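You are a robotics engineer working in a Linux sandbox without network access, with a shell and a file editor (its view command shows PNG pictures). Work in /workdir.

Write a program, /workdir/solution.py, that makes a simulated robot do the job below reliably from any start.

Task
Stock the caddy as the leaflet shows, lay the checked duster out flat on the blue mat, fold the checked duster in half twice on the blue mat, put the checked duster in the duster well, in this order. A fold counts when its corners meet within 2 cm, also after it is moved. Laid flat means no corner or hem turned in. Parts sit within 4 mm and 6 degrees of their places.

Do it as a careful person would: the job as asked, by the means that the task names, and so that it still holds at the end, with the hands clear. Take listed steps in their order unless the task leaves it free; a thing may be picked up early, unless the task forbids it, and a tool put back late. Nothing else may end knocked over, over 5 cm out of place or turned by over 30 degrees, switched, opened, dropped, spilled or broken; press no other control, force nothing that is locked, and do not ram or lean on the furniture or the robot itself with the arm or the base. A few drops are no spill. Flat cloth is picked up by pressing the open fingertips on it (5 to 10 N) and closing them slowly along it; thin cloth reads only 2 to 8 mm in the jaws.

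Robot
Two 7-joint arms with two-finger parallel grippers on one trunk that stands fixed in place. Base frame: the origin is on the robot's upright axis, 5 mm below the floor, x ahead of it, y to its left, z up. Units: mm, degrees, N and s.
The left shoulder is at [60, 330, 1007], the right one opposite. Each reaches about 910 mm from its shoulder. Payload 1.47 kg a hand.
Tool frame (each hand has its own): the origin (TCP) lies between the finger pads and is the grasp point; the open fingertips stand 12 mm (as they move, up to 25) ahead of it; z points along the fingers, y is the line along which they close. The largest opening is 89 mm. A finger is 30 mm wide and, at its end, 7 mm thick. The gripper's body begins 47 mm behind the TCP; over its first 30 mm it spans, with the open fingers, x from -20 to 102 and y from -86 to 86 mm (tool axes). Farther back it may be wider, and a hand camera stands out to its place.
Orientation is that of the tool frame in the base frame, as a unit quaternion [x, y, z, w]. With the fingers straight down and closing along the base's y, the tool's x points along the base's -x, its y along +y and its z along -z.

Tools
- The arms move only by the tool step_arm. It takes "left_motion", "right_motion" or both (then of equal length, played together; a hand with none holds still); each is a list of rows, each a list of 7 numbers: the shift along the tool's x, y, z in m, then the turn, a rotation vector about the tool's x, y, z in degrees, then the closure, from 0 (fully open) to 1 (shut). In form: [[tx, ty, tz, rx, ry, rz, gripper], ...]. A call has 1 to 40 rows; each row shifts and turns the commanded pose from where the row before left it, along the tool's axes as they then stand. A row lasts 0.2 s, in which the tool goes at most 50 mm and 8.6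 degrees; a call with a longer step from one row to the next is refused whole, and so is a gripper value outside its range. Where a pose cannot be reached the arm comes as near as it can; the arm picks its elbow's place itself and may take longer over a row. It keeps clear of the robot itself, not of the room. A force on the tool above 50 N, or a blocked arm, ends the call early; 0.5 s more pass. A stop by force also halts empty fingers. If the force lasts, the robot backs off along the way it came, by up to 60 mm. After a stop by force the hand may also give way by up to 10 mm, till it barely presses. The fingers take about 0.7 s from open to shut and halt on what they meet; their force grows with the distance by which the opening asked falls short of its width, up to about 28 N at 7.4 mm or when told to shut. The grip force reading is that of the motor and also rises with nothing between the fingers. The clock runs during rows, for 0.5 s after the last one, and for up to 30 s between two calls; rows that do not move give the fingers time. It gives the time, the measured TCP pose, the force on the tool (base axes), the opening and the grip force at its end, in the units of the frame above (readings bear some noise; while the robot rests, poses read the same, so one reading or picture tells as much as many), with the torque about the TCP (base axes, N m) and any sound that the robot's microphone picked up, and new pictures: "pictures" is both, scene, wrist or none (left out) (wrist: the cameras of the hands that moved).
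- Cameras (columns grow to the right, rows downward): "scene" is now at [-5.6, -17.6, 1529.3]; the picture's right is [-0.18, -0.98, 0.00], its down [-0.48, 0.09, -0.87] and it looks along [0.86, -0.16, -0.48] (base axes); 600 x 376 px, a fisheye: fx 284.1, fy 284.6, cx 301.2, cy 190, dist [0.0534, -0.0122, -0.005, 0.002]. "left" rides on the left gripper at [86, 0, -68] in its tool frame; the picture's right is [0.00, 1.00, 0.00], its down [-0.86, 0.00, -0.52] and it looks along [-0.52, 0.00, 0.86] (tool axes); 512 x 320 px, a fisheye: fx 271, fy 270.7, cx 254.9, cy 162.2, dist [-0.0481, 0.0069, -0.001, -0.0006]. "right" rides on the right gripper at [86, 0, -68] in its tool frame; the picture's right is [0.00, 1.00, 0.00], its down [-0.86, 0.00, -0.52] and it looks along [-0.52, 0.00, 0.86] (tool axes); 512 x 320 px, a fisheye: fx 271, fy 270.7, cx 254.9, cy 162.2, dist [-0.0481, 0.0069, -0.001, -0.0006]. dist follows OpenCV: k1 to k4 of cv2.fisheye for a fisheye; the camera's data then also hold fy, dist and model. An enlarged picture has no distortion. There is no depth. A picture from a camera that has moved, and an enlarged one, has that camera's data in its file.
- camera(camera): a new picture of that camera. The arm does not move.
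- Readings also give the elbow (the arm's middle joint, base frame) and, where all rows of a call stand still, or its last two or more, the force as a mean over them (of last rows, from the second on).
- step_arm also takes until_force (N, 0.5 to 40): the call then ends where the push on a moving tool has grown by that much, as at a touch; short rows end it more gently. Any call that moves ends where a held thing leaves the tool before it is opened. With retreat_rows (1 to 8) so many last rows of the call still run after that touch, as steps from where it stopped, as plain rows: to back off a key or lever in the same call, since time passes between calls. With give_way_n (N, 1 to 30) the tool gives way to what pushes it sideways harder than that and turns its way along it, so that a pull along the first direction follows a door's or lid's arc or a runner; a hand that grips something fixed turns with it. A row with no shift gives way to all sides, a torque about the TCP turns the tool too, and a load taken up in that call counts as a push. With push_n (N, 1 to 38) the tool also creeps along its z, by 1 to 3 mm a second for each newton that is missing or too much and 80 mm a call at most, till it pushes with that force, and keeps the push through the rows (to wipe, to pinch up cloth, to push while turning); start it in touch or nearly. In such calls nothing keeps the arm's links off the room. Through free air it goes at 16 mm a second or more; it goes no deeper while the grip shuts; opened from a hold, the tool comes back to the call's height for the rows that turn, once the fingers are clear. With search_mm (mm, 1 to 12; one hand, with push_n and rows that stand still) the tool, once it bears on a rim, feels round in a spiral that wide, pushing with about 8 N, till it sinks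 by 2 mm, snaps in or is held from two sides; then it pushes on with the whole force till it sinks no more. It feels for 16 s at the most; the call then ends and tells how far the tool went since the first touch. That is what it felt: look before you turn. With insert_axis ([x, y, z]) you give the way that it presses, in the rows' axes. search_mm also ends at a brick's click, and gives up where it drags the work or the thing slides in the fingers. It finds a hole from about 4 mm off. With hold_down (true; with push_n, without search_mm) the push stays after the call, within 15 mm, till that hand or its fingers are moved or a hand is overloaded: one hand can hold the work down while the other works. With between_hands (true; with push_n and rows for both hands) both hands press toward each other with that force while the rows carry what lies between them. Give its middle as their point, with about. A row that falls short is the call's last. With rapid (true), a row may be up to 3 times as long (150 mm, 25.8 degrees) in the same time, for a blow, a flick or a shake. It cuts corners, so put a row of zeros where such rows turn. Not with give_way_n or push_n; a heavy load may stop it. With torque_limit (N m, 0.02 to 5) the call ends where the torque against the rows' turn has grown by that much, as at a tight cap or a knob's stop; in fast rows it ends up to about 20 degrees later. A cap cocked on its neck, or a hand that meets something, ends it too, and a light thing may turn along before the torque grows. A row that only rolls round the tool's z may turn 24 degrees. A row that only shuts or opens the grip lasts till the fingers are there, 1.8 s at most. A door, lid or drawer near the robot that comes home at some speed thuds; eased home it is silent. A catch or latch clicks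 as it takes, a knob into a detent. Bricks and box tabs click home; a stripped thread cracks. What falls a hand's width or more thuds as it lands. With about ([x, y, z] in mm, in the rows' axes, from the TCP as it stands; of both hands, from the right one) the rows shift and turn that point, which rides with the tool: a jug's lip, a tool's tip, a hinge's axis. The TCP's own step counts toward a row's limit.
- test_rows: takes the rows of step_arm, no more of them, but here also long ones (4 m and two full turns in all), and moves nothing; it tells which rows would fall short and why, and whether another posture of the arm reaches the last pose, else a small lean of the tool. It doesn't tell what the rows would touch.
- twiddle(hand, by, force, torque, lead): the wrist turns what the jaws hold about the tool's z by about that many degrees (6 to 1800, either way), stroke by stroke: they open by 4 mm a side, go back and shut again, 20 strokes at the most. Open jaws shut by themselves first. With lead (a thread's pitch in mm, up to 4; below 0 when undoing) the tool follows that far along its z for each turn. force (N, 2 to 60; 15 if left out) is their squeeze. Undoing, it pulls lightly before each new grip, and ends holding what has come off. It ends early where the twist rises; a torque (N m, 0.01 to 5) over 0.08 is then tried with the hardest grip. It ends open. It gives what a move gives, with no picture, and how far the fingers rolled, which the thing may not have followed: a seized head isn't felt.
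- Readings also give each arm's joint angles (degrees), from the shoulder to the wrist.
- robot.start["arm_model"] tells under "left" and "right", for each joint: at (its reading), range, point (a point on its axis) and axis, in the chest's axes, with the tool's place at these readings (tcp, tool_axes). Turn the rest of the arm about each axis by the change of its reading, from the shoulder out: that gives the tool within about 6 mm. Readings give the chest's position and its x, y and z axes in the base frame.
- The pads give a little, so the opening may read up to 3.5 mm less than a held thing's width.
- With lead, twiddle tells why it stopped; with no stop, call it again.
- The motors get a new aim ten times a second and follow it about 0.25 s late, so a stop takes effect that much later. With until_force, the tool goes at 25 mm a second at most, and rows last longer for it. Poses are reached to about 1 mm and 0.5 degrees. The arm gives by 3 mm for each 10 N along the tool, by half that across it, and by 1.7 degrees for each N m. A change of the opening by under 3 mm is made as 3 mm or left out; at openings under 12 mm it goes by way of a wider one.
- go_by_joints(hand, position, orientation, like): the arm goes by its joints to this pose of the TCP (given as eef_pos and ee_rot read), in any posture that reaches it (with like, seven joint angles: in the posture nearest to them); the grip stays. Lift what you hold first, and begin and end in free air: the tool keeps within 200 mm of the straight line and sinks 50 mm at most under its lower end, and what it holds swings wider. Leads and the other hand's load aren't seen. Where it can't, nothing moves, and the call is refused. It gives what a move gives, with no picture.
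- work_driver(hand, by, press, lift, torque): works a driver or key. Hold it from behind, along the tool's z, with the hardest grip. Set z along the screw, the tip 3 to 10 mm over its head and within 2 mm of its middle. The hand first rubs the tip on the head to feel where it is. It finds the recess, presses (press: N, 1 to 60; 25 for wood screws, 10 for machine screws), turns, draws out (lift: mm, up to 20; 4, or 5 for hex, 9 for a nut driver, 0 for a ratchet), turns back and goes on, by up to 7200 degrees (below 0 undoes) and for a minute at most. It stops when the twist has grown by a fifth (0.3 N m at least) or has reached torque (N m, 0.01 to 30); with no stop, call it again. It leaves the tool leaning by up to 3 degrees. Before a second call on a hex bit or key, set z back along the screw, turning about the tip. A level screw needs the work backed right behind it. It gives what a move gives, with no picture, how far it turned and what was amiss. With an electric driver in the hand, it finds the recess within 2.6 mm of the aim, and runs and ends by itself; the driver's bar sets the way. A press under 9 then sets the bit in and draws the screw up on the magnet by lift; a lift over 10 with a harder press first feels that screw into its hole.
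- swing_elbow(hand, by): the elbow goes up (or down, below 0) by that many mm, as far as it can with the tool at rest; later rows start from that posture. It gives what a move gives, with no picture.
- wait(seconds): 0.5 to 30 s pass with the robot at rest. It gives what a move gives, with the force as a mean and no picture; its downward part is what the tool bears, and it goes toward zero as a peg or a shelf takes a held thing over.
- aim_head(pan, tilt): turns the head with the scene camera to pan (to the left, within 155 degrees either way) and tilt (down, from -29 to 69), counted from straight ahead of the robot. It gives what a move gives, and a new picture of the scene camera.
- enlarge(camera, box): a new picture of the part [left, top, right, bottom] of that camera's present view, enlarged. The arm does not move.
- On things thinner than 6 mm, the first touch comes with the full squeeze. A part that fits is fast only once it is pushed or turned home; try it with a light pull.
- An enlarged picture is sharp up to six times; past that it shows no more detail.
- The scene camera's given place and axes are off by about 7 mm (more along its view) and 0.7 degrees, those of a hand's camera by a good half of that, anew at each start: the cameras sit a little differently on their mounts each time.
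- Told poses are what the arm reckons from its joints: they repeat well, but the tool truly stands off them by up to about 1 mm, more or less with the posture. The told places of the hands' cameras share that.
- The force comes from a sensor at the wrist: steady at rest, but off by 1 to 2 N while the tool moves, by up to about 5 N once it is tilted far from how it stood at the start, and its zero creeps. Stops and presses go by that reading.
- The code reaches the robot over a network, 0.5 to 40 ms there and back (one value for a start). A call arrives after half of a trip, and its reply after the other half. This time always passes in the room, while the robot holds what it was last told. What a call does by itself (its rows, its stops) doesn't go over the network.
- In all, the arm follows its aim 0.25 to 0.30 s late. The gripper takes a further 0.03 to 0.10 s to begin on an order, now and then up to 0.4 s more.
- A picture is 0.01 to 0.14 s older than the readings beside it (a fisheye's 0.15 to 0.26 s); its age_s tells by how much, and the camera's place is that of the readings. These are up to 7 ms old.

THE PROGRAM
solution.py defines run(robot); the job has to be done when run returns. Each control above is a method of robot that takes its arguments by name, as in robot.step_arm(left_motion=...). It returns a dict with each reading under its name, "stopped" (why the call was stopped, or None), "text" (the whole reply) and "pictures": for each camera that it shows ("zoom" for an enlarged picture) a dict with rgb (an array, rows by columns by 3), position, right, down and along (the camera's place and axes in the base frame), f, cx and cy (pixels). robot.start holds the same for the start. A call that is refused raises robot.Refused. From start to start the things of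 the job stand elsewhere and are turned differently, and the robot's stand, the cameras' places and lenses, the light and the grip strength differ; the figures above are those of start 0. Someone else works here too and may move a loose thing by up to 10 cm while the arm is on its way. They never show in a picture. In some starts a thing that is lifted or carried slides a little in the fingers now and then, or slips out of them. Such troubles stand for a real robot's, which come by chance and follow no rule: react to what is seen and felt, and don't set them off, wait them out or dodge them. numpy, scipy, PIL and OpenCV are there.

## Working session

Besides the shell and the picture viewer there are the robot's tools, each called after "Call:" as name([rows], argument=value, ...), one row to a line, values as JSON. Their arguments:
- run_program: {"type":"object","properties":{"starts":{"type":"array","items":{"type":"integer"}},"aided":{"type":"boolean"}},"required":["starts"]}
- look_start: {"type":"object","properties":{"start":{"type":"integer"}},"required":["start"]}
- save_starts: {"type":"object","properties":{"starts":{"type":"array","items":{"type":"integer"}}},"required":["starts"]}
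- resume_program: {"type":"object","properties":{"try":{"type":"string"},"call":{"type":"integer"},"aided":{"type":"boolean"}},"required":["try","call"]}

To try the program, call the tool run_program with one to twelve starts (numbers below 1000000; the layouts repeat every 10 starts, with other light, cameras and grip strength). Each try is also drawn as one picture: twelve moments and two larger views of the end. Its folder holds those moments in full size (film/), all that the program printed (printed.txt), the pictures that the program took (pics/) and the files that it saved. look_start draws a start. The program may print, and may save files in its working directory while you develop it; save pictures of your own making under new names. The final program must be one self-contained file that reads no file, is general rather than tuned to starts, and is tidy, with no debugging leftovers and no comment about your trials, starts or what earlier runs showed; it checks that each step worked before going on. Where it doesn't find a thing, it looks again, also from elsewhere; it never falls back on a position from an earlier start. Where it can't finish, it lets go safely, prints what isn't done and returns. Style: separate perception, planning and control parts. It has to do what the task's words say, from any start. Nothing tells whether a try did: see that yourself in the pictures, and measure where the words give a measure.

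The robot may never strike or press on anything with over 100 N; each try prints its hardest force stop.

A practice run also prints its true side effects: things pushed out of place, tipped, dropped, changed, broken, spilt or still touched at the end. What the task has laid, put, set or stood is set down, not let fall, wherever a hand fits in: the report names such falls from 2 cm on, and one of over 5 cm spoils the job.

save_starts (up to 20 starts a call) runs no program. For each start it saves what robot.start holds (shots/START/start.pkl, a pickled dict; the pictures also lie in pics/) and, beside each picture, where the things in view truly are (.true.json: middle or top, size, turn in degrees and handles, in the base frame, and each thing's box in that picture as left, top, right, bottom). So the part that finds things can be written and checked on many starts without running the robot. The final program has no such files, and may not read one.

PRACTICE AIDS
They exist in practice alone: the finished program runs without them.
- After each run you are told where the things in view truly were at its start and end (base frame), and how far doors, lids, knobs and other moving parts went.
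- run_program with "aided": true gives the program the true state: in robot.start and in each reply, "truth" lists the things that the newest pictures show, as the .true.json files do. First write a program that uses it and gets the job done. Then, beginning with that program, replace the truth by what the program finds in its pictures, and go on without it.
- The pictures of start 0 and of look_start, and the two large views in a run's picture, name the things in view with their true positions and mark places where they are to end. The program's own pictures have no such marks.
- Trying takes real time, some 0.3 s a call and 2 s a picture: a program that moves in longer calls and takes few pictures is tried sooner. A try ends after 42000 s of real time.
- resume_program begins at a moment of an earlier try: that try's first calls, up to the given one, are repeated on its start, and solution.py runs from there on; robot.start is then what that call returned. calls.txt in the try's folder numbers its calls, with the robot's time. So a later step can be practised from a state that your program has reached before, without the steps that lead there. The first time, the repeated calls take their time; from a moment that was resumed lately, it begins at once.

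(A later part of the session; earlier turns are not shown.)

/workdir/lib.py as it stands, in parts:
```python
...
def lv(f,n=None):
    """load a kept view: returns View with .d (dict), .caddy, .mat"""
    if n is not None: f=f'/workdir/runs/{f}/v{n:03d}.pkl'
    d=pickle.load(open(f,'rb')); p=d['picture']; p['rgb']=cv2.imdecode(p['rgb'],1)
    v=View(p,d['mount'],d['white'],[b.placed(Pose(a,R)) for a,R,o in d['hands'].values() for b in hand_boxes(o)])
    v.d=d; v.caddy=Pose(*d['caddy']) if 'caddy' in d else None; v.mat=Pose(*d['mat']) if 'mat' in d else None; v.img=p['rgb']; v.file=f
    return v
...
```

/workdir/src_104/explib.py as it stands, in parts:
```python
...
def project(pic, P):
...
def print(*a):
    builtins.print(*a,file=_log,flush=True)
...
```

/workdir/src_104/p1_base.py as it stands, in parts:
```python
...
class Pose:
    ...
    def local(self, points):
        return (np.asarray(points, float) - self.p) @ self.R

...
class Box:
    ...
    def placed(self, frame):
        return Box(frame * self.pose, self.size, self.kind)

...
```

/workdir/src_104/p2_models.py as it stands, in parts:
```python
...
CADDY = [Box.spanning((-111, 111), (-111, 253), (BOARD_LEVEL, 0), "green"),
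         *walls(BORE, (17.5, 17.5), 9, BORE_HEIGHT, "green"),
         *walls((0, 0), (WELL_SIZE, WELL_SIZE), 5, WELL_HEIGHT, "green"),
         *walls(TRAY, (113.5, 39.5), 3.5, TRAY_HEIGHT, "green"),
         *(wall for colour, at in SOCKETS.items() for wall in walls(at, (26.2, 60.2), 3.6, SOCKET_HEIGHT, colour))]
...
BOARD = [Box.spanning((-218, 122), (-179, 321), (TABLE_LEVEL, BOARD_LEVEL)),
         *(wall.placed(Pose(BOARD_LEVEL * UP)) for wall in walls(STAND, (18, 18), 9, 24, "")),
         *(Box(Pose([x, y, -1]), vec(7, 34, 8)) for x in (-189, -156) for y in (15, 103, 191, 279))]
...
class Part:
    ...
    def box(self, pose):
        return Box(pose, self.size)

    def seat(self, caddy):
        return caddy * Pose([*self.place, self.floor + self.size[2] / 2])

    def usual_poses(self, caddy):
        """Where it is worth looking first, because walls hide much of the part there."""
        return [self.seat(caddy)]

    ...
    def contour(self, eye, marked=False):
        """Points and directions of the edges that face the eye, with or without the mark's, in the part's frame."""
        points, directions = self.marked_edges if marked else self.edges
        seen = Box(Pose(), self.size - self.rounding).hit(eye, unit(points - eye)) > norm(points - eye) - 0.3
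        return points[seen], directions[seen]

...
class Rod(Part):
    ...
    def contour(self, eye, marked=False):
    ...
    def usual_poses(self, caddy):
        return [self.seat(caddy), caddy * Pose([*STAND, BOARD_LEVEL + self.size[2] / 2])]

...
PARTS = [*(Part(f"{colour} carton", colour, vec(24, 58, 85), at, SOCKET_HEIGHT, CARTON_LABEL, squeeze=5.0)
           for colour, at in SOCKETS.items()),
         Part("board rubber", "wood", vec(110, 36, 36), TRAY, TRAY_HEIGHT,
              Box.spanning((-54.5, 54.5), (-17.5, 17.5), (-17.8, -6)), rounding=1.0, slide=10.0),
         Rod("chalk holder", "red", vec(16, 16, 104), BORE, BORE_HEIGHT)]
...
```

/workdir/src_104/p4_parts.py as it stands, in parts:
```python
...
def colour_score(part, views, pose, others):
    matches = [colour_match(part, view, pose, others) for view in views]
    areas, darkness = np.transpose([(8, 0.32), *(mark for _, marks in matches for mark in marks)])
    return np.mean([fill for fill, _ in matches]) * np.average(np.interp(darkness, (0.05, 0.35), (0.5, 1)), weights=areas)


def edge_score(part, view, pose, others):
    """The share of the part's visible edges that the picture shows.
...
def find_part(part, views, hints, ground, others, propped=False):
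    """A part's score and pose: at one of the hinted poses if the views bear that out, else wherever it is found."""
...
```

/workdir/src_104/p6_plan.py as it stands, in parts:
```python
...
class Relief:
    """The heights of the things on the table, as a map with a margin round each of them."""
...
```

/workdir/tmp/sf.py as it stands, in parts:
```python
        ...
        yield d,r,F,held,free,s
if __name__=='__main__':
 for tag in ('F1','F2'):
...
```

View /workdir/tmp/a.png

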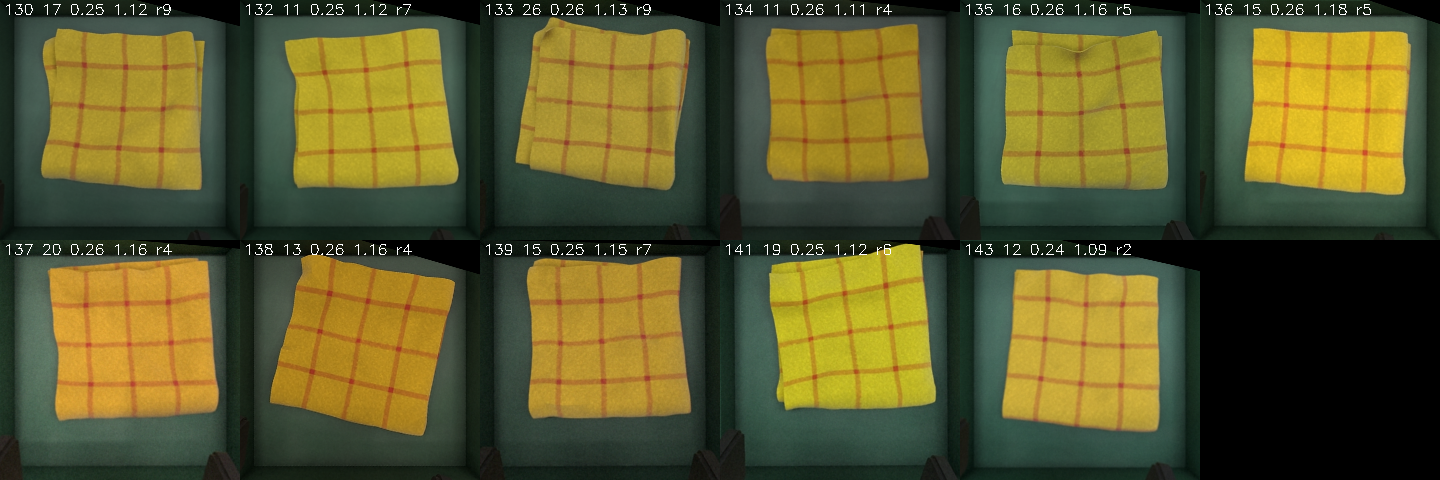

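```bash
cd /workdir; grep -vE "lowered|held|  at |restore" runs/109_start131/log.txt | cut -c1-230 | head -60; grep -B3 -A3 "rubber cannot" runs/109_start13[26]/log.txt | cut -c14-250
```

```text
c17 t30 hands [0.92 0.96] {scene:[0. 0. 0. 0. 0. 0.] left:[ -5.   -0.2 -10.2   0.3   0.1  -0.7] right:[ 0.4  4.4  0.5 -0.  -0.5  0.1]} [ 1.  -1.7  0.2  0.6] [-2.5 -0.4  0.2 -0.3]
c22 t41 head 0.89 [ 4.8 10.4 11.1  0.2 -0.3 -0.2]
c24 t42 caddy [-2.5  0.4  0. ] -0.65 0.92
c26 t42 STOCK 14 [-1.5 -1.3  0.2  0. ] blue:0.95/3.6 pink:0.97/3.3 yellow:0.87/13.4 white:0.93/3.8 wood:0.87/3.3 red:0.84/3.8
c29 t61 inspect 16 blue carton 0.83 [-1.  -0.3 -1.6] yaw 1.1 tilt 1/0
c29 t61 pick left 58.00 [2.4 0.  6.1] [-4.  19.1 -0.9] [-5.  17.9 -1.6] [ 76.  214.5  42.5]
c35 t77    hold 17 0.64 [-6.2  0.7  8.6] 3.04 true [-1.3 -0.5  2.1] yaw 0.3 tilt 1/1 seen 8.4
c42 t98 caddy [-0.1 -0.1  0. ] -0.04 0.95
c44 t98 STOCK 20 [-1.5 -1.3  0.2  0. ] blue:0.89S/1.0 pink:0.97/3.3 yellow:0.92/13.3 white:0.87/4.0 wood:0.89/3.2 red:0.84/3.7
c47 t103 inspect 22 pink carton 0.98 [-1.5  0.5 -1.9] yaw 0.0 tilt 0/0
c47 t103 pick left 58.00 [0. 0. 0.] [-5.  12.  -0.6] [-5. 12. -1.] [ 24.  214.5  42.5]
c53 t119    hold 23 0.99 [ 1.   0.3 -1.6] 0.30 true [-2.3 -1.1 -3. ] yaw 0.3 tilt 0/1 seen 2.5
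c60 t133 caddy [-0.4 -0.   0. ] -0.03 0.94
c61 t133 STOCK 25 [-1.5 -1.3  0.2  0. ] blue:0.82S/1.3 pink:0.89S/2.4 yellow:0.93/13.3 white:0.91/3.8 wood:0.89/3.2 red:0.84/3.8
c64 t139 inspect 27 yellow carton 0.75 [-0.7 -1.5 -1.8] yaw 0.9 tilt 2/0
c66 t153 inspect 28 yellow carton 0.80 [-0.6 -0.3  0.6] yaw -0.3 tilt 0/0
c66 t153 pick left 58.00 [ 0.   0.  -6.1] [-5.3  0.   0.5] [-5. -0.  0.] [-28.  214.5  42.5]
c72 t174    hold 29 0.99 [-1.   0.8  0.7] 0.14 true [-1.  -0.6  0.4] yaw -0.0 tilt 0/1 seen 2.4
c80 t189 caddy [-0.9 -0.1  0. ] 0.09 0.95
c81 t189 STOCK 31 [-1.5 -1.3  0.2  0. ] blue:0.87S/1.9 pink:0.77S/2.1 yellow:0.96S/3.0 white:0.90/3.8 wood:0.88/3.2 red:0.85/3.8
c84 t194 inspect 33 white carton 0.94 [-1.4 -0.5 -1.8] yaw 0.6 tilt 1/0
c84 t194 pick left 58.00 [ 0.   0.  -6.1] [-4.4  0.5  0.4] [-5. -0.  0.] [-80.  214.5  42.5]
c90 t208    hold 34 0.93 [-0.5  0.5 -2. ] 0.73 true [-1.1 -0.5 -2.3] yaw 0.8 tilt 0/1 seen 1.5
c97 t221 caddy [-1.   0.1  0. ] 0.10 0.93
c100 t221 STOCK 38 [-1.5 -1.3  0.2  0. ] blue:0.84S/1.9 pink:0.77S/2.1 yellow:0.98S/3.0 white:0.72/734.8(t85/0) wood:0.88/3.1 red:0.84/3.8
c100 t221 TROUBLE <run_path>.Trouble: the white carton cannot be gripped where it lies
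c102 t263 caddy [-1.  0.  0.] 0.09 0.82
c105 t263 STOCK 42 [-1.5 -1.3  0.2  0. ] blue:0.85S/1.9 pink:0.77S/2.1 yellow:0.59S/3.0 white:0.76/734.8(t85/0) wood:0.89/3.1 red:0.84/3.8
c105 t263 TROUBLE <run_path>.Trouble: the white carton cannot be gripped where it lies
c107 t307 caddy [-1.  0.  0.] 0.08 0.81
c110 t307 STOCK 46 [-1.5 -1.3  0.2  0. ] blue:0.84S/1.9 pink:0.76S/2.1 yellow:0.59S/3.0 white:0.76/735.4(t85/0) wood:0.89/3.1 red:0.84/3.8
c110 t307 TROUBLE <run_path>.Trouble: the white carton cannot be gripped where it lies
c112 t331 caddy [-1.  0.  0.] 0.09 0.81
c115 t331 STOCK 50 [-1.5 -1.3  0.2  0. ] blue:0.84S/1.9 pink:0.76S/2.1 yellow:0.59S/3.0 white:0.76/734.6(t85/0) wood:0.89/3.1 red:0.84/3.8
c115 t331 TROUBLE <run_path>.Trouble: the white carton cannot be gripped where it lies
c117 t374 caddy [-1.  0.  0.] 0.09 0.81
c120 t374 STOCK 54 [-1.5 -1.3  0.2  0. ] blue:0.85S/1.9 pink:0.77S/2.1 yellow:0.59S/3.0 white:0.75/734.8(t85/0) wood:0.88/3.0 red:0.84/3.8
c120 t374 TROUBLE <run_path>.Trouble: the white carton cannot be gripped where it lies
c122 t419 caddy [-1.  0.  0.] 0.08 0.82
c125 t419 STOCK 58 [-1.5 -1.3  0.2  0. ] blue:0.83S/1.9 pink:0.76S/2.1 yellow:0.59S/3.0 white:0.76/735.6(t84/0) wood:0.89/3.1 red:0.85/3.8
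c125 t419 TROUBLE <run_path>.Trouble: the white carton cannot be gripped where it lies
c127 t465 caddy [-1.  0.  0.] 0.08 0.83
c130 t465 STOCK 62 [-1.5 -1.3  0.2  0. ] blue:0.84S/1.9 pink:0.77S/2.1 yellow:0.59S/3.0 white:0.77/735.0(t85/0) wood:0.90/3.0 red:0.83/3.8
c130 t465 TROUBLE <run_path>.Trouble: the white carton cannot be gripped where it lies
c132 t490 caddy [-1.   0.1  0. ] 0.08 0.82
c135 t490 STOCK 66 [-1.5 -1.3  0.2  0. ] blue:0.84S/1.9 pink:0.77S/2.1 yellow:0.59S/3.0 white:0.77/735.1(t85/0) wood:0.90/3.0 red:0.83/3.8
c135 t490 TROUBLE <run_path>.Trouble: the white carton cannot be gripped where it lies
c137 t515 caddy [-1.  0.  0.] 0.09 0.81
c140 t515 STOCK 70 [-1.5 -1.3  0.2  0. ] blue:0.84S/1.9 pink:0.77S/2.1 yellow:0.59S/3.0 white:0.77/735.2(t85/0) wood:0.88/3.0 red:0.84/3.8
c143 t534 inspect 72 board rubber 0.84 [-0.6 -1.7 -3.1] yaw 0.3 tilt 2/0
c143 t534 pick left 36.00 [7.9 0.  7.2] [-107.9   -2.2  -11.1] [-5. 12. -1.] [ 45.3 137.2  28. ]
c149 t553    hold 73 0.84 [-2.   0.8 -1.9] 0.50 true [ 1.1  0.2 -3. ] yaw -0.3 tilt 0/2 seen 2.0
c156 t572 caddy [-0.9  0.1  0. ] 0.09 0.80
c159 t572 STOCK 77 [-1.5 -1.3  0.2  0. ] blue:0.82S/1.8 pink:0.80S/1.8 yellow:0.58S/2.9 white:0.75/734.6(t85/0) wood:0.90S/2.2 red:0.85/3.7
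c162 t619 inspect 79 chalk holder 0.46 [ 2.5 -1.1 -1.7] yaw -1.4 tilt 5/0
c164 t626 inspect 80 chalk holder 0.53 [-0.9  0.4 -2.2] yaw -0.4 tilt 1/0
c164 t626 TROUBLE <run_path>.Trouble: the chalk holder is not where it was
c166 t634 caddy [-1.   0.1  0. ] 0.11 0.82
c166 t634 STOCK 81 [-2.5 -1.2  0.2  0.1] blue:0.82S/1.9 pink:0.80S/2.0 yellow:0.58S/3.0 white:0.55S/3.1 wood:0.89S/2.3 red:0.84/3.8
c169 t647 inspect 83 chalk holder 0.48 [ 3.3 -1.1 -1.6] yaw -1.3 tilt 6/0
t132/log.txt-c129 t297 caddy [-0.8 -0.  -0. ] -0.21 0.95
t132/log.txt-c129 t297 STOCK 45 [-0.1 -0.3 -0.8 -0.3] blue:0.93S/0.8 pink:0.98S/0.8 yellow:0.97S/1.0 white:0.97S/1.3 wood:0.76/23.0 red:0.91/1.3
t132/log.txt-c132 t308 inspect 47 board rubber 0.79 [ 0.9 -1.5 -1.8] yaw -0.1 tilt 4/0
t132/log.txt:c132 t308 TROUBLE <run_path>.Trouble: the board rubber cannot be gripped where it lies
t132/log.txt-c134 t327 caddy [-0.8 -0.1 -0. ] -0.21 0.95
t132/log.txt-c134 t327 STOCK 48 [-0.1 -0.3 -0.8 -0.3] blue:0.94S/0.7 pink:0.98S/0.8 yellow:0.97S/1.0 white:0.97S/1.3 wood:0.84S/2.2(t4/0) red:0.91/1.4
t132/log.txt-c137 t333 inspect 50 chalk holder 0.80 [ 0.4  0.1 -1.8] yaw -1.6 tilt 0/0

t136/log.txt-c130 t286 caddy [ 0.4  0.1 -0. ] -0.11 0.96
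t136/log.txt-c130 t286 STOCK 37 [ 0.2 -0.9 -0.1 -0.3] blue:0.92S/1.4 pink:0.88S/1.1 yellow:0.96S/2.0 white:0.89S/1.3 wood:0.77/20.0(t6/0) red:0.87S/1.1
t136/log.txt-c133 t298 inspect 39 board rubber 0.84 [ 0.8 -1.7 -0.7] yaw -0.7 tilt 2/0
t136/log.txt:c133 t298 TROUBLE <run_path>.Trouble: the board rubber cannot be gripped where it lies
t136/log.txt-c138 t316 caddy [ 0.4  0.1 -0. ] -0.11 0.96
t136/log.txt-c138 t316 STOCK 40 [ 0.2 -0.9 -0.1 -0.3] blue:0.93S/1.5 pink:0.88S/1.2 yellow:0.96S/2.0 white:0.89S/1.3 wood:0.77S/2.4(t3/0) red:0.87S/1.2
t136/log.txt-c138 t316 STOCKED
```

```bash
cd /workdir; grep -E "inspect.*holder|STOCK" runs/109_start131/log.txt | tail -22 | cut -c1-170 | awk 'NR%2==0'; cat > tmp/ph.py <<'E'
import sys; sys.path.insert(0,'/workdir')
from lib import *
def ground(v,part,P): 
    ob=[b.placed(v.caddy) for b in CADDY+BOARD]+[p.box(q) for p,q in P.items() if p is not part]
    return Relief(v.mat,ob,0),ob
def draw(v,part,pose,im,col=(255,0,255)):
    for u in v.project(pose(part.contour(pose.local(v.pose.p),True)[0])): cv2.circle(im,(int(u[0]*8),int(u[1]*8)),6,col,-1,cv2.LINE_AA,3)
if __name__=='__main__':
    ims=[]
    for n in (35,38):
        v=lv('109_start131',n); P={p:p.seat(v.caddy) for p in PARTS[:4]}; part=PARTS[3]; g,ob=ground(v,part,P)
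        s,pose=find_part(part,[v],part.usual_poses(v.caddy),g,ob); im=v.img.copy(); draw(v,part,pose,im); ims.append(im)
        print(n,s,v.mat.local(pose.p),colour_score(part,[v],pose,ob),edge_score(part,v,pose,ob),v.d['white'])
    for n in (78,79,80):
        v=lv('109_start131',n); P={p:p.seat(v.caddy) for p in PARTS[:5]}; part=PARTS[5]; g,ob=ground(v,part,P)
        s,pose=find_part(part,[v],part.usual_poses(v.caddy),g,ob); im=v.img.copy(); draw(v,part,pose,im); ims.append(im)
        print(n,s,v.caddy.local(pose.p),colour_score(part,[v],pose,ob),edge_score(part,v,pose,ob),v.d['white'],v.d['name'])
    cv2.imwrite('/workdir/tmp/a.png',np.vstack([np.hstack([cv2.resize(i,(600,600)) for i in ims[:2]]),np.hstack([cv2.resize(i,(400,400)) for i in ims[2:]])])[...,::-1])
E
python3 tmp/ph.py
```

```text
c179 t676 inspect 87 chalk holder 0.46 [ 3.2 -1.  -1.5] yaw -1.5 tilt 6/0
c183 t692 STOCK 89 [-2.5 -1.2  0.2  0.1] blue:0.82S/1.9 pink:0.80S/2.0 yellow:0.98S/3.0 white:0.56S/3.0 wood:0.89S/2.3 red:0.84/3.8
c188 t710 inspect 92 chalk holder 0.50 [-0.5  0.5 -1.9] yaw -0.2 tilt 1/0
c197 t768 inspect 98 chalk holder 0.48 [ 3.3 -1.1 -1.4] yaw -1.8 tilt 7/0
c204 t784 STOCK 103 [-2.5 -1.2  0.2  0.1] blue:0.82S/1.9 pink:0.80S/1.9 yellow:0.58S/2.9 white:0.74/735.5(t85/0) wood:0.89S/2.2 red:0.84/3.8
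c209 t843 inspect 106 chalk holder 0.51 [-0.7  0.4 -1.6] yaw 0.3 tilt 1/0
c219 t871 inspect 111 chalk holder 0.47 [ 3.  -1.1 -1.7] yaw -1.3 tilt 6/0
c226 t886 STOCK 116 [-2.5 -1.2  0.2  0.1] blue:0.82S/1.9 pink:0.80S/1.9 yellow:0.98S/3.0 white:0.65/215.6(t107/0) wood:0.89S/2.3 red:0.84/3.8
c231 t942 inspect 119 chalk holder 0.50 [-0.5  0.6 -2.2] yaw -0.6 tilt 1/0
c239 t978 inspect 125 chalk holder 0.44 [ 3.4 -1.  -1.6] yaw -1.7 tilt 6/0
c247 t996 STOCK 130 [-2.5 -1.2  0.2  0.1] blue:0.83S/1.8 pink:0.81S/1.9 yellow:0.58S/3.0 white:0.76/733.2(t87/0) wood:0.89S/2.2 red:0.84/3.8
35 0.5267461119975909 [-48.82 641.83  58.49] 0.5398186929264794 0.9757833859772083 [1.01 1.03 0.95]
38 0.7171950759190133 [158.43 -89.36  31.26] 0.9500000000000001 0.7937783419199639 [1.01 1.03 0.95]
78 0.7673635194670125 [ -23.05 -155.52   46.99] 0.8505141047222747 0.9022349132206173 [1.01 1.03 0.95] scene
79 0.46073097048248257 [ -19.89 -153.58   46.97] 0.4761401870828122 0.9676372273999011 [0.98 1.04 0.98] left
80 0.5744953726580312 [ -21.   -155.2    46.99] 0.6155835687598966 0.9332532605042752 [0.98 1.04 0.98] left
```

View /workdir/tmp/a.png

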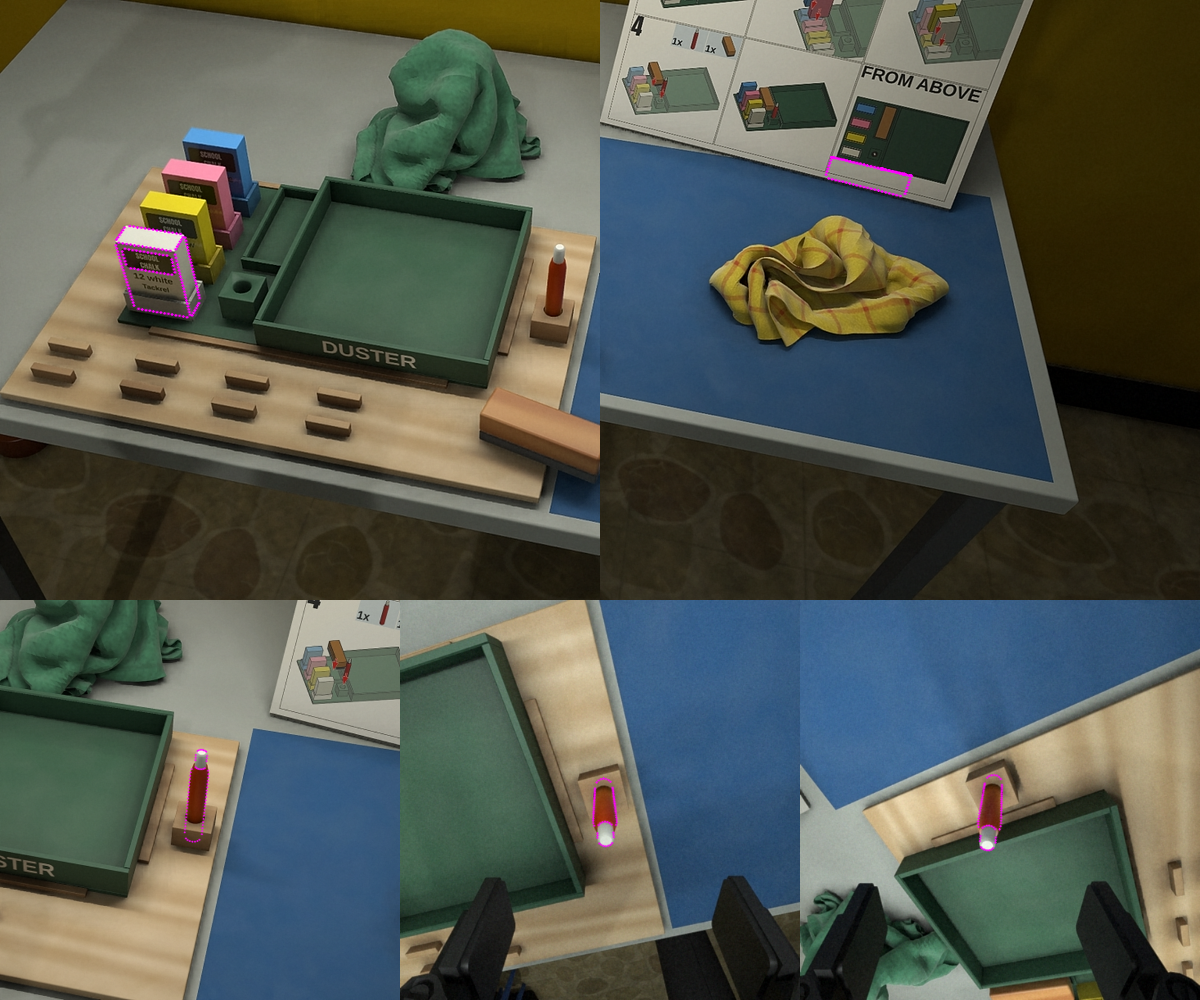

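```bash
cd /workdir && ls && wc -l src/*.py && cat src/p2_models.py
```

```text
__pycache__
build.sh
exp
last.sh
lg.sh
lib.py
mk.sh
mksite.py
mont.py
old
ortho.py
pick.py
pics
res.sh
runs
shots
show.py
sm.sh
solution.py
src
src_040
src_064
src_090
src_094
src_097
src_104
start0
tmp
    88 src/dev.py
    85 src/explib.py
   195 src/p1_base.py
   195 src/p2_models.py
   262 src/p3_see.py
   261 src/p4_parts.py
   221 src/p5_cloth.py
   143 src/p6_plan.py
   242 src/p75_clothplan.py
   142 src/p7_partplan.py
   212 src/p8_control.py
    77 src/p90_site.py
   196 src/p92_stock.py
   478 src/p94_duster.py
    66 src/p96_run.py
  2863 total

# Colours after white balance: hue, its spread, least and most saturation.
COLOURS = {
    "green": (150, 48, 0.10, 1.2),
    "mat": (215, 32, 0.28, 1.2),
    "blue": (210, 26, 0.24, 1.2),
    "pink": (342, 33, 0.14, 0.66),
    "yellow": (53, 17, 0.48, 1.2),
    "white": (0, 360, -1.0, 0.24),
    "red": (0, 21, 0.55, 1.2),
    "wood": (28, 16, 0.26, 0.78),
}
MOUNT_DEVIATION = (5, 5, 5, 0.6, 0.6, 0.6)
QUARTER_TURNS = Rotation.create_group("O").as_matrix().round()

# The caddy's frame lies in the middle of the duster well's floor, x away from the robot, y to the sockets.
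SOCKETS = {"blue": (76, 214.5), "pink": (24, 214.5), "yellow": (-28, 214.5), "white": (-80, 214.5)}
TRAY, BORE = (45.3, 137.2), (-68, 137.2)
WELL_SIZE, WELL_HEIGHT, SOCKET_HEIGHT, TRAY_HEIGHT, BORE_HEIGHT = 212, 29.6, 23.3, 12, 30
BOARD_LEVEL, TABLE_LEVEL = -5, -16
CADDY = [Box.spanning((-111, 111), (-111, 253), (BOARD_LEVEL, 0), "green"),
         *walls(BORE, (17.5, 17.5), 9, BORE_HEIGHT, "green"),
         *walls((0, 0), (WELL_SIZE, WELL_SIZE), 5, WELL_HEIGHT, "green"),
         *walls(TRAY, (113.5, 39.5), 3.5, TRAY_HEIGHT, "green"),
         *(wall for colour, at in SOCKETS.items() for wall in walls(at, (26.2, 60.2), 3.6, SOCKET_HEIGHT, colour))]
CADDY_RIMS = [Rim((0, 0, WELL_HEIGHT), (222, 222), "green"), Rim((*BORE, BORE_HEIGHT), (35.5, 35.5), "bright"),
              *(Rim((*at, SOCKET_HEIGHT), size, "bright", sign) for at in SOCKETS.values()
                for size, sign in (((33.4, 67.4), 1), ((26.2, 60.2), -1)))]
# The mat's frame lies in its middle; it lies square with the table's front edge.
MAT_SIZE, TABLE_EDGE = vec(380, 480), -205
CADDY_MODEL = Model(CADDY, {"green": 1, "blue": 2, "pink": 2, "yellow": 2}, CADDY_RIMS)
# The mat's far end is left out, because the leaflet may stand on it.
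MAT_MODEL = Model([Box.spanning((-190, 100), (-240, 240), (-0.1, 0), "mat"), Box.spanning((100, 125), (-260, 260), (-0.1, 0))],
                  {"mat": 1}, [Rim((0, 0, 0), MAT_SIZE, "mat", leeway=0, sides=Rim.sides[:3])])
# The board under the caddy, with the chalk holder's stand and the cleats that the cartons come between.
STAND = (-20, -155)
BOARD = [Box.spanning((-218, 122), (-179, 321), (TABLE_LEVEL, BOARD_LEVEL)),
         *(wall.placed(Pose(BOARD_LEVEL * UP)) for wall in walls(STAND, (18, 18), 9, 24, "")),
         *(Box(Pose([x, y, -1]), vec(7, 34, 8)) for x in (-189, -156) for y in (15, 103, 191, 279))]


@dataclass(eq=False)
class Part:
    """A box-shaped part. Its frame lies in its middle with z up; mark is its dark label or felt.

    Where the fingers have no room beside its seat, it slides down the last bit inside the seat's walls.
    The jaws hold it with an opening that falls short of its width by squeeze.
    """
    name: str
    colour: str
    size: np.ndarray
    place: tuple
    mouth: float
    mark: Box = None
    rounding: float = 0.0
    slide: float = 0.0
    squeeze: float = 9.0
    spins, floor = (0, 180), 0.0

    def box(self, pose):
        return Box(pose, self.size)

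    def seat(self, caddy):
        return caddy * Pose([*self.place, self.floor + self.size[2] / 2])

    def usual_poses(self, caddy):
        """Where it is worth looking first, because walls hide much of the part there."""
        return [self.seat(caddy)]

    def is_seated(self, pose, caddy):
        offset = self.seat(caddy).inverse() * pose
        return norm(offset.p) < 3.5 and min(angle_between(offset.R, turn_z(spin)) for spin in self.spins) < 5

    def height(self, R):
        return float(np.abs(R[2]) @ self.size)

    def edges(self):
        return Box(Pose(), self.size - self.rounding).edge_points(4)

    def marked_edges(self):
        return [np.vstack(both) for both in zip(self.edges, self.mark.edge_points(4))]

    def faces(self):
        return Box(Pose(), self.size).face_points(4)

    def contour(self, eye, marked=False):
        """Points and directions of the edges that face the eye, with or without the mark's, in the part's frame."""
        points, directions = self.marked_edges if marked else self.edges
        seen = Box(Pose(), self.size - self.rounding).hit(eye, unit(points - eye)) > norm(points - eye) - 0.3
        return points[seen], directions[seen]

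    def skin(self, eye):
        """Points on the faces that turn to the eye, their apparent areas, and a number for each face."""
        points, normals = self.faces
        weights = np.sum(unit(eye - points) * normals, -1)
        return [column[weights > 0.12] for column in (points, weights, normals @ (1, 2, 3))]

    def lookalikes(self, pose):
        """The poses in which the part fills the same space."""
        return [pose * Pose(R=R) for R in QUARTER_TURNS if np.allclose(np.abs(R) @ self.size, self.size)]

    def ways_to_lie(self):
        """One turn for each shape that it can show at rest, with its length along x unless it stands."""
        shapes = {tuple(np.abs(R) @ self.size): R for R in QUARTER_TURNS}
        return [R for (x, y, _), R in shapes.items() if x >= y]


class Rod(Part):
    """The chalk holder: a round red body with a white stick of chalk at its upper end."""
    spins, floor = tuple(range(0, 360, 15)), 2.0
    profile = ((-52, 27, 38, 38.1, 52), (8, 8, 6.2, 4.9, 4.9))

    def contour(self, eye, marked=False):
        side = unit(np.cross(eye, UP))
        away = np.cross(side, UP) * np.sign(eye[2])
        heights = np.r_[np.arange(-48, 36, 4.0), 43, 46, 49]
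        radii = np.interp(heights, *self.profile)
        points = [np.outer(heights, UP) + s * np.outer(radii, side) for s in (-1, 1)]
        directions = [np.tile(UP, (2 * len(heights), 1))]
        arc = np.radians(np.linspace(-55, 55, 7))
        for height, radius in ((51.5, 4.6), (37.3, -5), (-51.5, -7.7)):
            points.append(height * UP + radius * (np.outer(np.cos(arc), away) + np.outer(np.sin(arc), side)))
            directions.append(np.outer(np.cos(arc), side) - np.outer(np.sin(arc), away))
        return np.vstack(points), np.vstack(directions)

    def skin(self, eye):
        points = np.vstack([8 * toward(heading(eye) + a) + np.outer(range(-48, 30, 4), UP) for a in (-35, 0, 35)])
        return points, np.ones(len(points)), np.ones(len(points))

    def usual_poses(self, caddy):
        return [self.seat(caddy), caddy * Pose([*STAND, BOARD_LEVEL + self.size[2] / 2])]

    def is_seated(self, pose, caddy):
        return norm(pose.p - self.seat(caddy).p) < 4 and pose.R[2, 2] > np.cos(np.radians(6))

    def lookalikes(self, pose):
        return [pose]

    def ways_to_lie(self):
        return [turn([0, angle, 0]) for angle in (0, 90, -90)]


CARTON_LABEL = Box.spanning((-12, 12), (-24.3, 24.3), (12.1, 35.9))
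# In the order of the leaflet's steps; within a step the farther place comes first.
PARTS = [*(Part(f"{colour} carton", colour, vec(24, 58, 85), at, SOCKET_HEIGHT, CARTON_LABEL, squeeze=5.0)
           for colour, at in SOCKETS.items()),
         Part("board rubber", "wood", vec(110, 36, 36), TRAY, TRAY_HEIGHT,
              Box.spanning((-54.5, 54.5), (-17.5, 17.5), (-17.8, -6)), rounding=1.0, slide=10.0),
         Rod("chalk holder", "red", vec(16, 16, 104), BORE, BORE_HEIGHT)]

# The side of the square duster as it lies loosely spread.
DUSTER_SIZE, CHECK_PITCH, CHECK_MARGIN = 285.0, 39.0, 25.0
MAX_OPENING = 89.0
CAMERA_PLACE = vec(86, 0, -68)


def leaflet_boxes(foot):
    """The room that the leaflet may take in the mat's frame, leaning back from x = foot."""
    return [Box.spanning((foot + (z - 15) / 2, 450), (-260, 330), (0, z)) for z in range(15, 271, 15)]


def fingertip_lead(opening):
    """How far the fingertips stand ahead of the TCP."""
    return float(np.interp(opening, (0, 25, 45, 70, 89), (25, 24.5, 22.5, 18, 12)))


def hand_boxes(opening):
    """A hand's shape in its tool frame."""
    tip, gap, boxes = fingertip_lead(opening), opening / 2, []
    for s in (-1, 1):
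        boxes += [Box.spanning((-15, 15), (s * gap, s * (gap + 11)), (tip - 38, tip), "finger"),
                  Box(Pose([0, s * (gap + 22), tip - 62], turn([35 * s, 0, 0])), vec(26, 16, 52), "finger"),
                  Box.spanning((-8, 8), (0, s * (gap + 42)), (tip - 95, tip - 77))]
    return boxes + [Box.spanning((-23, 23), (-50, 50), (-90, -45)), Box.spanning((-38, 38), (-48, 48), (-250, -90)),
                    Box.spanning((-56, -30), (-18, 18), (-117, -75)), Box.spanning((66, 107), (-18, 18), (-97, -57))]


@functools.lru_cache(maxsize=None)
def hand_points(opening):
    """Points all over a hand's surface in its tool frame, with some room round all but the fingers."""
    points = []
    for box in hand_boxes(opening):
        size, spacing = (box.size, 5) if box.kind == "finger" else (box.size + 10, 10)
        grid = np.array(list(itertools.product(*(np.linspace(-1, 1, int(s / spacing) + 2) for s in size))))
        points.append(box.pose(grid[np.abs(grid).max(1) == 1] * size / 2))
    return np.vstack(points)


# A nearly shut hand as balls (x, y, z, radius) in its tool frame.
HAND_BALLS = np.array([(0, 0, 5, 24), (0, -25, -45, 32), (0, 25, -45, 32), (0, 0, -90, 48), (0, 0, -140, 48),
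                       (0, 0, -195, 48), (0, 0, -247, 52), (-43, 0, -96, 26), (86, 0, -77, 28)], float)
ARM_RADIUS = 52.0
```

```bash
cd /workdir && cat src/p4_parts.py
```

```text
# ======================================================================================
# Perception: the parts
# ======================================================================================

SURE, LIKELY = 0.76, 0.55


def best_of(results):
    """The best of some (score, pose) pairs."""
    return max([(0.0, None), *results], key=lambda result: result[0])


def seen_edges(part, view, pose, others, marked=True):
    """The points of the part's edges that the view shows (in the part's frame), their pixels and the normals there."""
    points, directions = part.contour(pose.local(view.pose.p), marked)
    seen = view.sees(pose(points), others)
    return points[seen], *edge_normals(view, pose(points[seen]), directions[seen] @ pose.R.T)


def fit_part(part, views, pose_of, prior, others, reaches, marked=True):
    """Fits pose_of(x) to the edges in the views, searching within each of reaches (mm) in turn."""
    x = np.zeros(len(prior))
    for reach in reaches:
        pose, marks = pose_of(x), []
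        for view in views:
            points, pixels, normals = seen_edges(part, view, pose, others, marked)
            scale = view.scale_at(pose.p)
            found, contrast = find_edges(view, pixels, normals, max(2.0, reach * scale))
            clear = contrast > 0.015
            marks.append((view, points[clear], found[clear], normals[clear] / np.sqrt(scale)))

        def misses(y):
            moved = pose_of(y)
            return np.concatenate([np.sum((v.project(moved(p)) - f) * n, -1) for v, p, f, n in marks])

        x = solve(misses, x, prior, max(1.2, reach), rounds=2)
    return pose_of(x)


def colour_match(part, view, pose, others):
    """How much of the part's skin shows its colour, and (area, darkness) of its mark on each face that shows it.

    Faces seen at a flat angle count little, because they mirror their surroundings.
    """
    local, weights, faces = part.skin(pose.local(view.pose.p))
    weights = weights * np.interp(weights, (0.3, 0.65), (0.05, 1)) * view.sees(pose(local), others)
    pixels = view.project(pose(local))
    marked = part.mark.distance(local) < 1 if part.mark else np.zeros(len(local), bool)
    if weights[~marked].sum() < 8:
        return 0.0, []
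    value, marks = sample(view.value, pixels), []
    for face in np.unique(faces):
        on, off = ((faces == face) & (weights > 0) & side for side in (marked, ~marked))
        if min(on.sum(), off.sum()) > 12:
            marks.append((weights[on].sum(), 1 - np.percentile(value[on], 40) / (np.median(value[off]) + 1)))
    return np.average(sample(view.likeness(part.colour), pixels), weights=weights * ~marked), marks


def colour_score(part, views, pose, others):
    matches = [colour_match(part, view, pose, others) for view in views]
    areas, darkness = np.transpose([(8, 0.32), *(mark for _, marks in matches for mark in marks)])
    return np.mean([fill for fill, _ in matches]) * np.average(np.interp(darkness, (0.05, 0.35), (0.5, 1)), weights=areas)


def edge_score(part, view, pose, others):
    """The share of the part's visible edges that the picture shows.

    Edges that coincide in the picture count once, and those that run in a rare direction count more.
    """
    _, pixels, normals = seen_edges(part, view, pose, others)
    if len(pixels) < 8:
        return 0.0
    scale = view.scale_at(pose.p)
    slack = max(1.2, (0.7 + part.rounding / 2) * scale)
    found, contrast = find_edges(view, pixels, normals, 2 * slack)
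    shown = np.clip(contrast / 0.015 - 0.7, 0, 1) * (norm(found - pixels) < slack)
    weights = 1 / np.exp(-(norm(pixels[:, None] - pixels) / (3.5 * scale)) ** 2).sum(1)
    weights /= np.sqrt((normals @ normals.T) ** 8 @ weights)
    in_sight = len(pixels) / len(part.contour(pose.local(view.pose.p), True)[0])
    return np.average(shown, weights=weights) * min(in_sight / 0.4, 1)


def part_score(part, views, pose, others):
    """How well the views bear a pose out, from 0 to 1."""
    return colour_score(part, views, pose, others) * np.mean([edge_score(part, view, pose, others) for view in views])


def right_way_up(part, views, pose, others, like=None):
    """Of the poses that fill the same space, the one that the mark shows; in doubt as like, or else upright."""
    def preference(option):
        if like is None:
            return 0.03 * option.R[2, 2]
        return 0.08 * option.R[:, 2] @ like.R[:, 2] + 0.01 * option.R[:, 0] @ like.R[:, 0]

    return max(part.lookalikes(pose), key=lambda option: part_score(part, views, option, others) + preference(option))


def resting_turns(part, propped):
    """The turns in which the part may lie: about level, or propped up at any angle."""
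    if propped:
        tilts = [(a, b) for a in range(-45, 46, 15) for b in range(-45, 46, 15) if 15 < np.hypot(a, b) < 55]
        return [turn_z(yaw) @ turn([*tilt, 0]) @ R for R in part.ways_to_lie() for yaw in range(0, 180, 12) for tilt in tilts]
    level, uneven = [(0, 0)], [(0, 0), (0, -12), (0, 12), (-14, 0), (14, 0)]
    return [turn_z(yaw) @ turn([*tilt, 0]) @ R for R in part.ways_to_lie() for yaw in np.arange(0, 180, 7.5)
            for tilt in (level if part.height(R) > part.size.min() + 1 else uneven)]


def edge_layers(view, shrink):
    """How strongly the shrunken picture shows an edge, in one layer for every 15 degrees of its normal."""
    picture = np.log(cv2.resize(view.rgb, None, fx=shrink, fy=shrink, interpolation=cv2.INTER_AREA) + 15)
    across, down = (cv2.Sobel(picture, cv2.CV_32F, *order) for order in ((1, 0), (0, 1)))
    slopes = np.array([norm(across * c + down * s) for c, s, _ in map(toward, range(0, 180, 15))], np.float32)
    strength = np.clip(2 * (slopes - 1.5 * np.roll(slopes, 6, 0)), 0, 1)
    return (ndimage.maximum_filter(strength, (1, 3, 3)) * 2 + strength) / 3


def sightings(part, view, ground, turns):
    """Slides the part's shape over the view in each of the turns; gives (score, turn, pixel), the best first."""
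    level = ground.level + 25
    shrink = 0.6 / float(view.scale_at(view.on_level(view.centre, level)))
    colour = cv2.resize(view.likeness(part.colour), None, fx=shrink, fy=shrink, interpolation=cv2.INTER_AREA)
    colour *= ground.bears(view.on_level(np.indices(colour.shape[::-1]).T / shrink, ground.level))
    tile, border, found = 56, 70, []
    layers = np.pad([*edge_layers(view, shrink), colour], ((0, 0), (border, border + tile), (border, border + tile)))
    tiles = np.lib.stride_tricks.sliding_window_view(layers, (tile, tile), axis=(1, 2))

    def mean_over(layer, offsets):
        cells = np.rint(np.clip(offsets * shrink, -border, border)).astype(int) + border + corner
        return tiles[layer, cells[:, 1], cells[:, 0]].mean(0)

    for corner in map(np.array, itertools.product(range(0, colour.shape[1], tile), range(0, colour.shape[0], tile))):
        if mean_over(-1, np.zeros((1, 2))).sum() < 25:
            continue
        pixel = (corner + tile / 2) / shrink
        middle = view.on_level(pixel, level)
        for R in turns:
            pose = Pose(middle, R)
            points, directions = (a[::2] for a in part.contour(pose.local(view.pose.p)))
            pixels, normals = edge_normals(view, pose(points), directions @ R.T)
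            edges = mean_over(np.rint(np.arctan2(normals[:, 1], normals[:, 0]) * 12 / np.pi).astype(int) % 12, pixels - pixel)
            skin = part.skin(pose.local(view.pose.p))[0]
            fill = mean_over(-1, view.project(pose(skin[::len(skin) // 23 + 1])) - pixel)
            _, score, _, place = cv2.minMaxLoc(edges * np.minimum(fill, 0.75))
            found.append((score, R, (corner + place + 0.5) / shrink - 0.5))
    return sorted(found, key=lambda sighting: -sighting[0])


def gaps_below(part, pose, ground):
    """How far each half of the part hovers above the ground. Its outermost 3.5 mm are not counted."""
    core = pose(part.faces[0] * (1 - 7 / part.size))
    lengthwise = pose.R[:, (part.size * (1 - np.abs(pose.R[2]))).argmax()]
    return [ground.clearance(core[side * (core - pose.p) @ lengthwise >= 0]) - 3.5 for side in (1, -1)]


def settled(part, view, pixel, R, ground):
    """The pose with this turn that lies as far along a pixel's line of sight as the ground lets it."""
    poses = [Pose(view.on_level(pixel, ground.level + part.height(R) / 2 + rise), R) for rise in range(110)]
    return next((pose for pose in poses if min(gaps_below(part, pose, ground)) > -0.5), poses[0])


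def resting_guesses(part, view, ground, propped, count=10):
    """The likeliest distinct poses."""
    kept = []
    for _, R, pixel in sightings(part, view, ground, resting_turns(part, propped)):
        shape = R * part.size @ R.T + 20 * isinstance(part, Rod) * np.outer(R[:, 2], UP)
        if all(norm(pixel - other) > 8 or np.abs(shape - known).max() > 14 for other, known, _ in kept):
            kept.append((pixel, shape, R))
        if len(kept) == count:
            break
    return [settled(part, view, pixel, R, ground) for pixel, _, R in kept]


def refine_part(part, views, pose, others, like=None):
    """Fits a pose that is near the truth; gives its score and the pose.

    One view alone leaves the height as it is, and leaves a level part level.
    """
    others = [box for box in others if box.distance(pose.p) < 160]
    tilt = 0.7 if len(views) == 1 and np.abs(pose.R[2]).max() > 0.995 else 4
    prior = (4, 4, 0.2 if len(views) == 1 else 3, tilt, tilt, 4)

    def around(start):
        return lambda x: Pose(start.p + x[:3], turn(x[3:]) @ start.R)

    if like is None:
        pose = fit_part(part, views, around(pose), prior, others, (5, 3), marked=False)
    pose = fit_part(part, views, around(right_way_up(part, views, pose, others, like)), prior, others, (4, 3, 2, 1))
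    return part_score(part, views, pose, others), pose


def polish_part(part, views, found, others):
    """Improves a score and pose by fitting anew from poses all round it."""
    for _ in range(3):
        pose = found[1]
        starts = [pose * Pose(R=turn(step * axis)) for step in (-7, 7) for axis in np.eye(3)]
        starts += [pose.shifted(7 * toward(angle)) for angle in range(0, 360, 90)]
        if len(views) > 1:
            starts += [pose.shifted(step * unit(pose.p - views[0].pose.p)) for step in (-21, -14, -7, 7, 14, 21)]
        best = best_of(refine_part(part, views, start, others, like=pose) for start in starts)
        if best[0] < found[0] + 0.02:
            break
        found = best
    return found


def search_part(part, views, ground, others, propped):
    """Looks for a part in any resting pose in the first view; gives the best score and pose over all views.

    It counts against a pose if the part would not be borne at both ends, or would be perched on something.
    """
    def weighed(score, pose):
        unborne = np.abs(gaps_below(part, pose, ground)).max() - 3
        perched = pose.p[2] - part.height(pose.R) / 2 - ground.level + TABLE_LEVEL
        return score - 0.01 * np.clip(unborne, 0, 12) - 0.01 * np.clip(perched + 3, 0, 7), pose

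    def resettled(pose):
        return refine_part(part, views, settled(part, views[0], views[0].project(pose.p), pose.R, ground), others, like=pose)

    results = [refine_part(part, views, guess, others) for guess in resting_guesses(part, views[0], ground, propped)]
    for found in sorted(results, key=lambda result: -result[0])[:3]:
        if found[0] > 0.3 and best_of(weighed(*result) for result in results)[0] < 0.87:
            found = polish_part(part, views, found, others)
            results += [found, resettled(found[1])]
    return best_of(weighed(*result) for result in results)


def find_part(part, views, hints, ground, others, propped=False):
    """A part's score and pose: at one of the hinted poses if the views bear that out, else wherever it is found."""
    best = best_of(refine_part(part, views, hint, others, like=hint) for hint in hints)
    if len(views) > 1 and best[1]:
        best = polish_part(part, views, best, others)
    for first in range(len(views)):
        if best[0] < SURE:
            score, pose = search_part(part, views[first:] + views[:first], ground, others, propped)
            alike = pose and best[1] and part.box(best[1]).distance(part.box(pose).corners()).max() < 6.5
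            best = (score, pose) if score > best[0] + (0.2 if alike and best[0] > LIKELY else 0.03) else best
    return best


def held_part(part, view, tool, hold, others):
    """A part's score and its pose in the tool's frame: hold, unless a slip along the pads fits clearly better."""
    def fitted(slip):
        def pose_of(x):
            return tool * Pose(x[:3] + [slip[0], 0, slip[1]], turn(x[3:] + [0, slip[2], 0])) * hold

        return fit_part(part, [view], pose_of, prior, others, (4, 2.5, 1.5, 1, 0.7))

    best = part_score(part, [view], tool * hold, others), hold
    if isinstance(part, Rod):
        prior, slips = (0.05, 0.3, 4, 0.2, 0.05, 0.2), [(0, along, 0) for along in range(-14, 43, 4)]
    else:
        prior, slips = (2, 0.3, 3, 0.2, 1, 0.2), itertools.product(range(-14, 15, 7), range(-7, 43, 7), range(-30, 31, 10))
    for slip in sorted(slips, key=lambda slip: norm(slip * vec(1, 0.3, 0.8))):
        if best[0] > 0.85:
            break
        pose = fitted(slip)
        score = part_score(part, [view], pose, others)
        if score > best[0] + 0.05:
            best = score, tool.inverse() * pose
    return best
```

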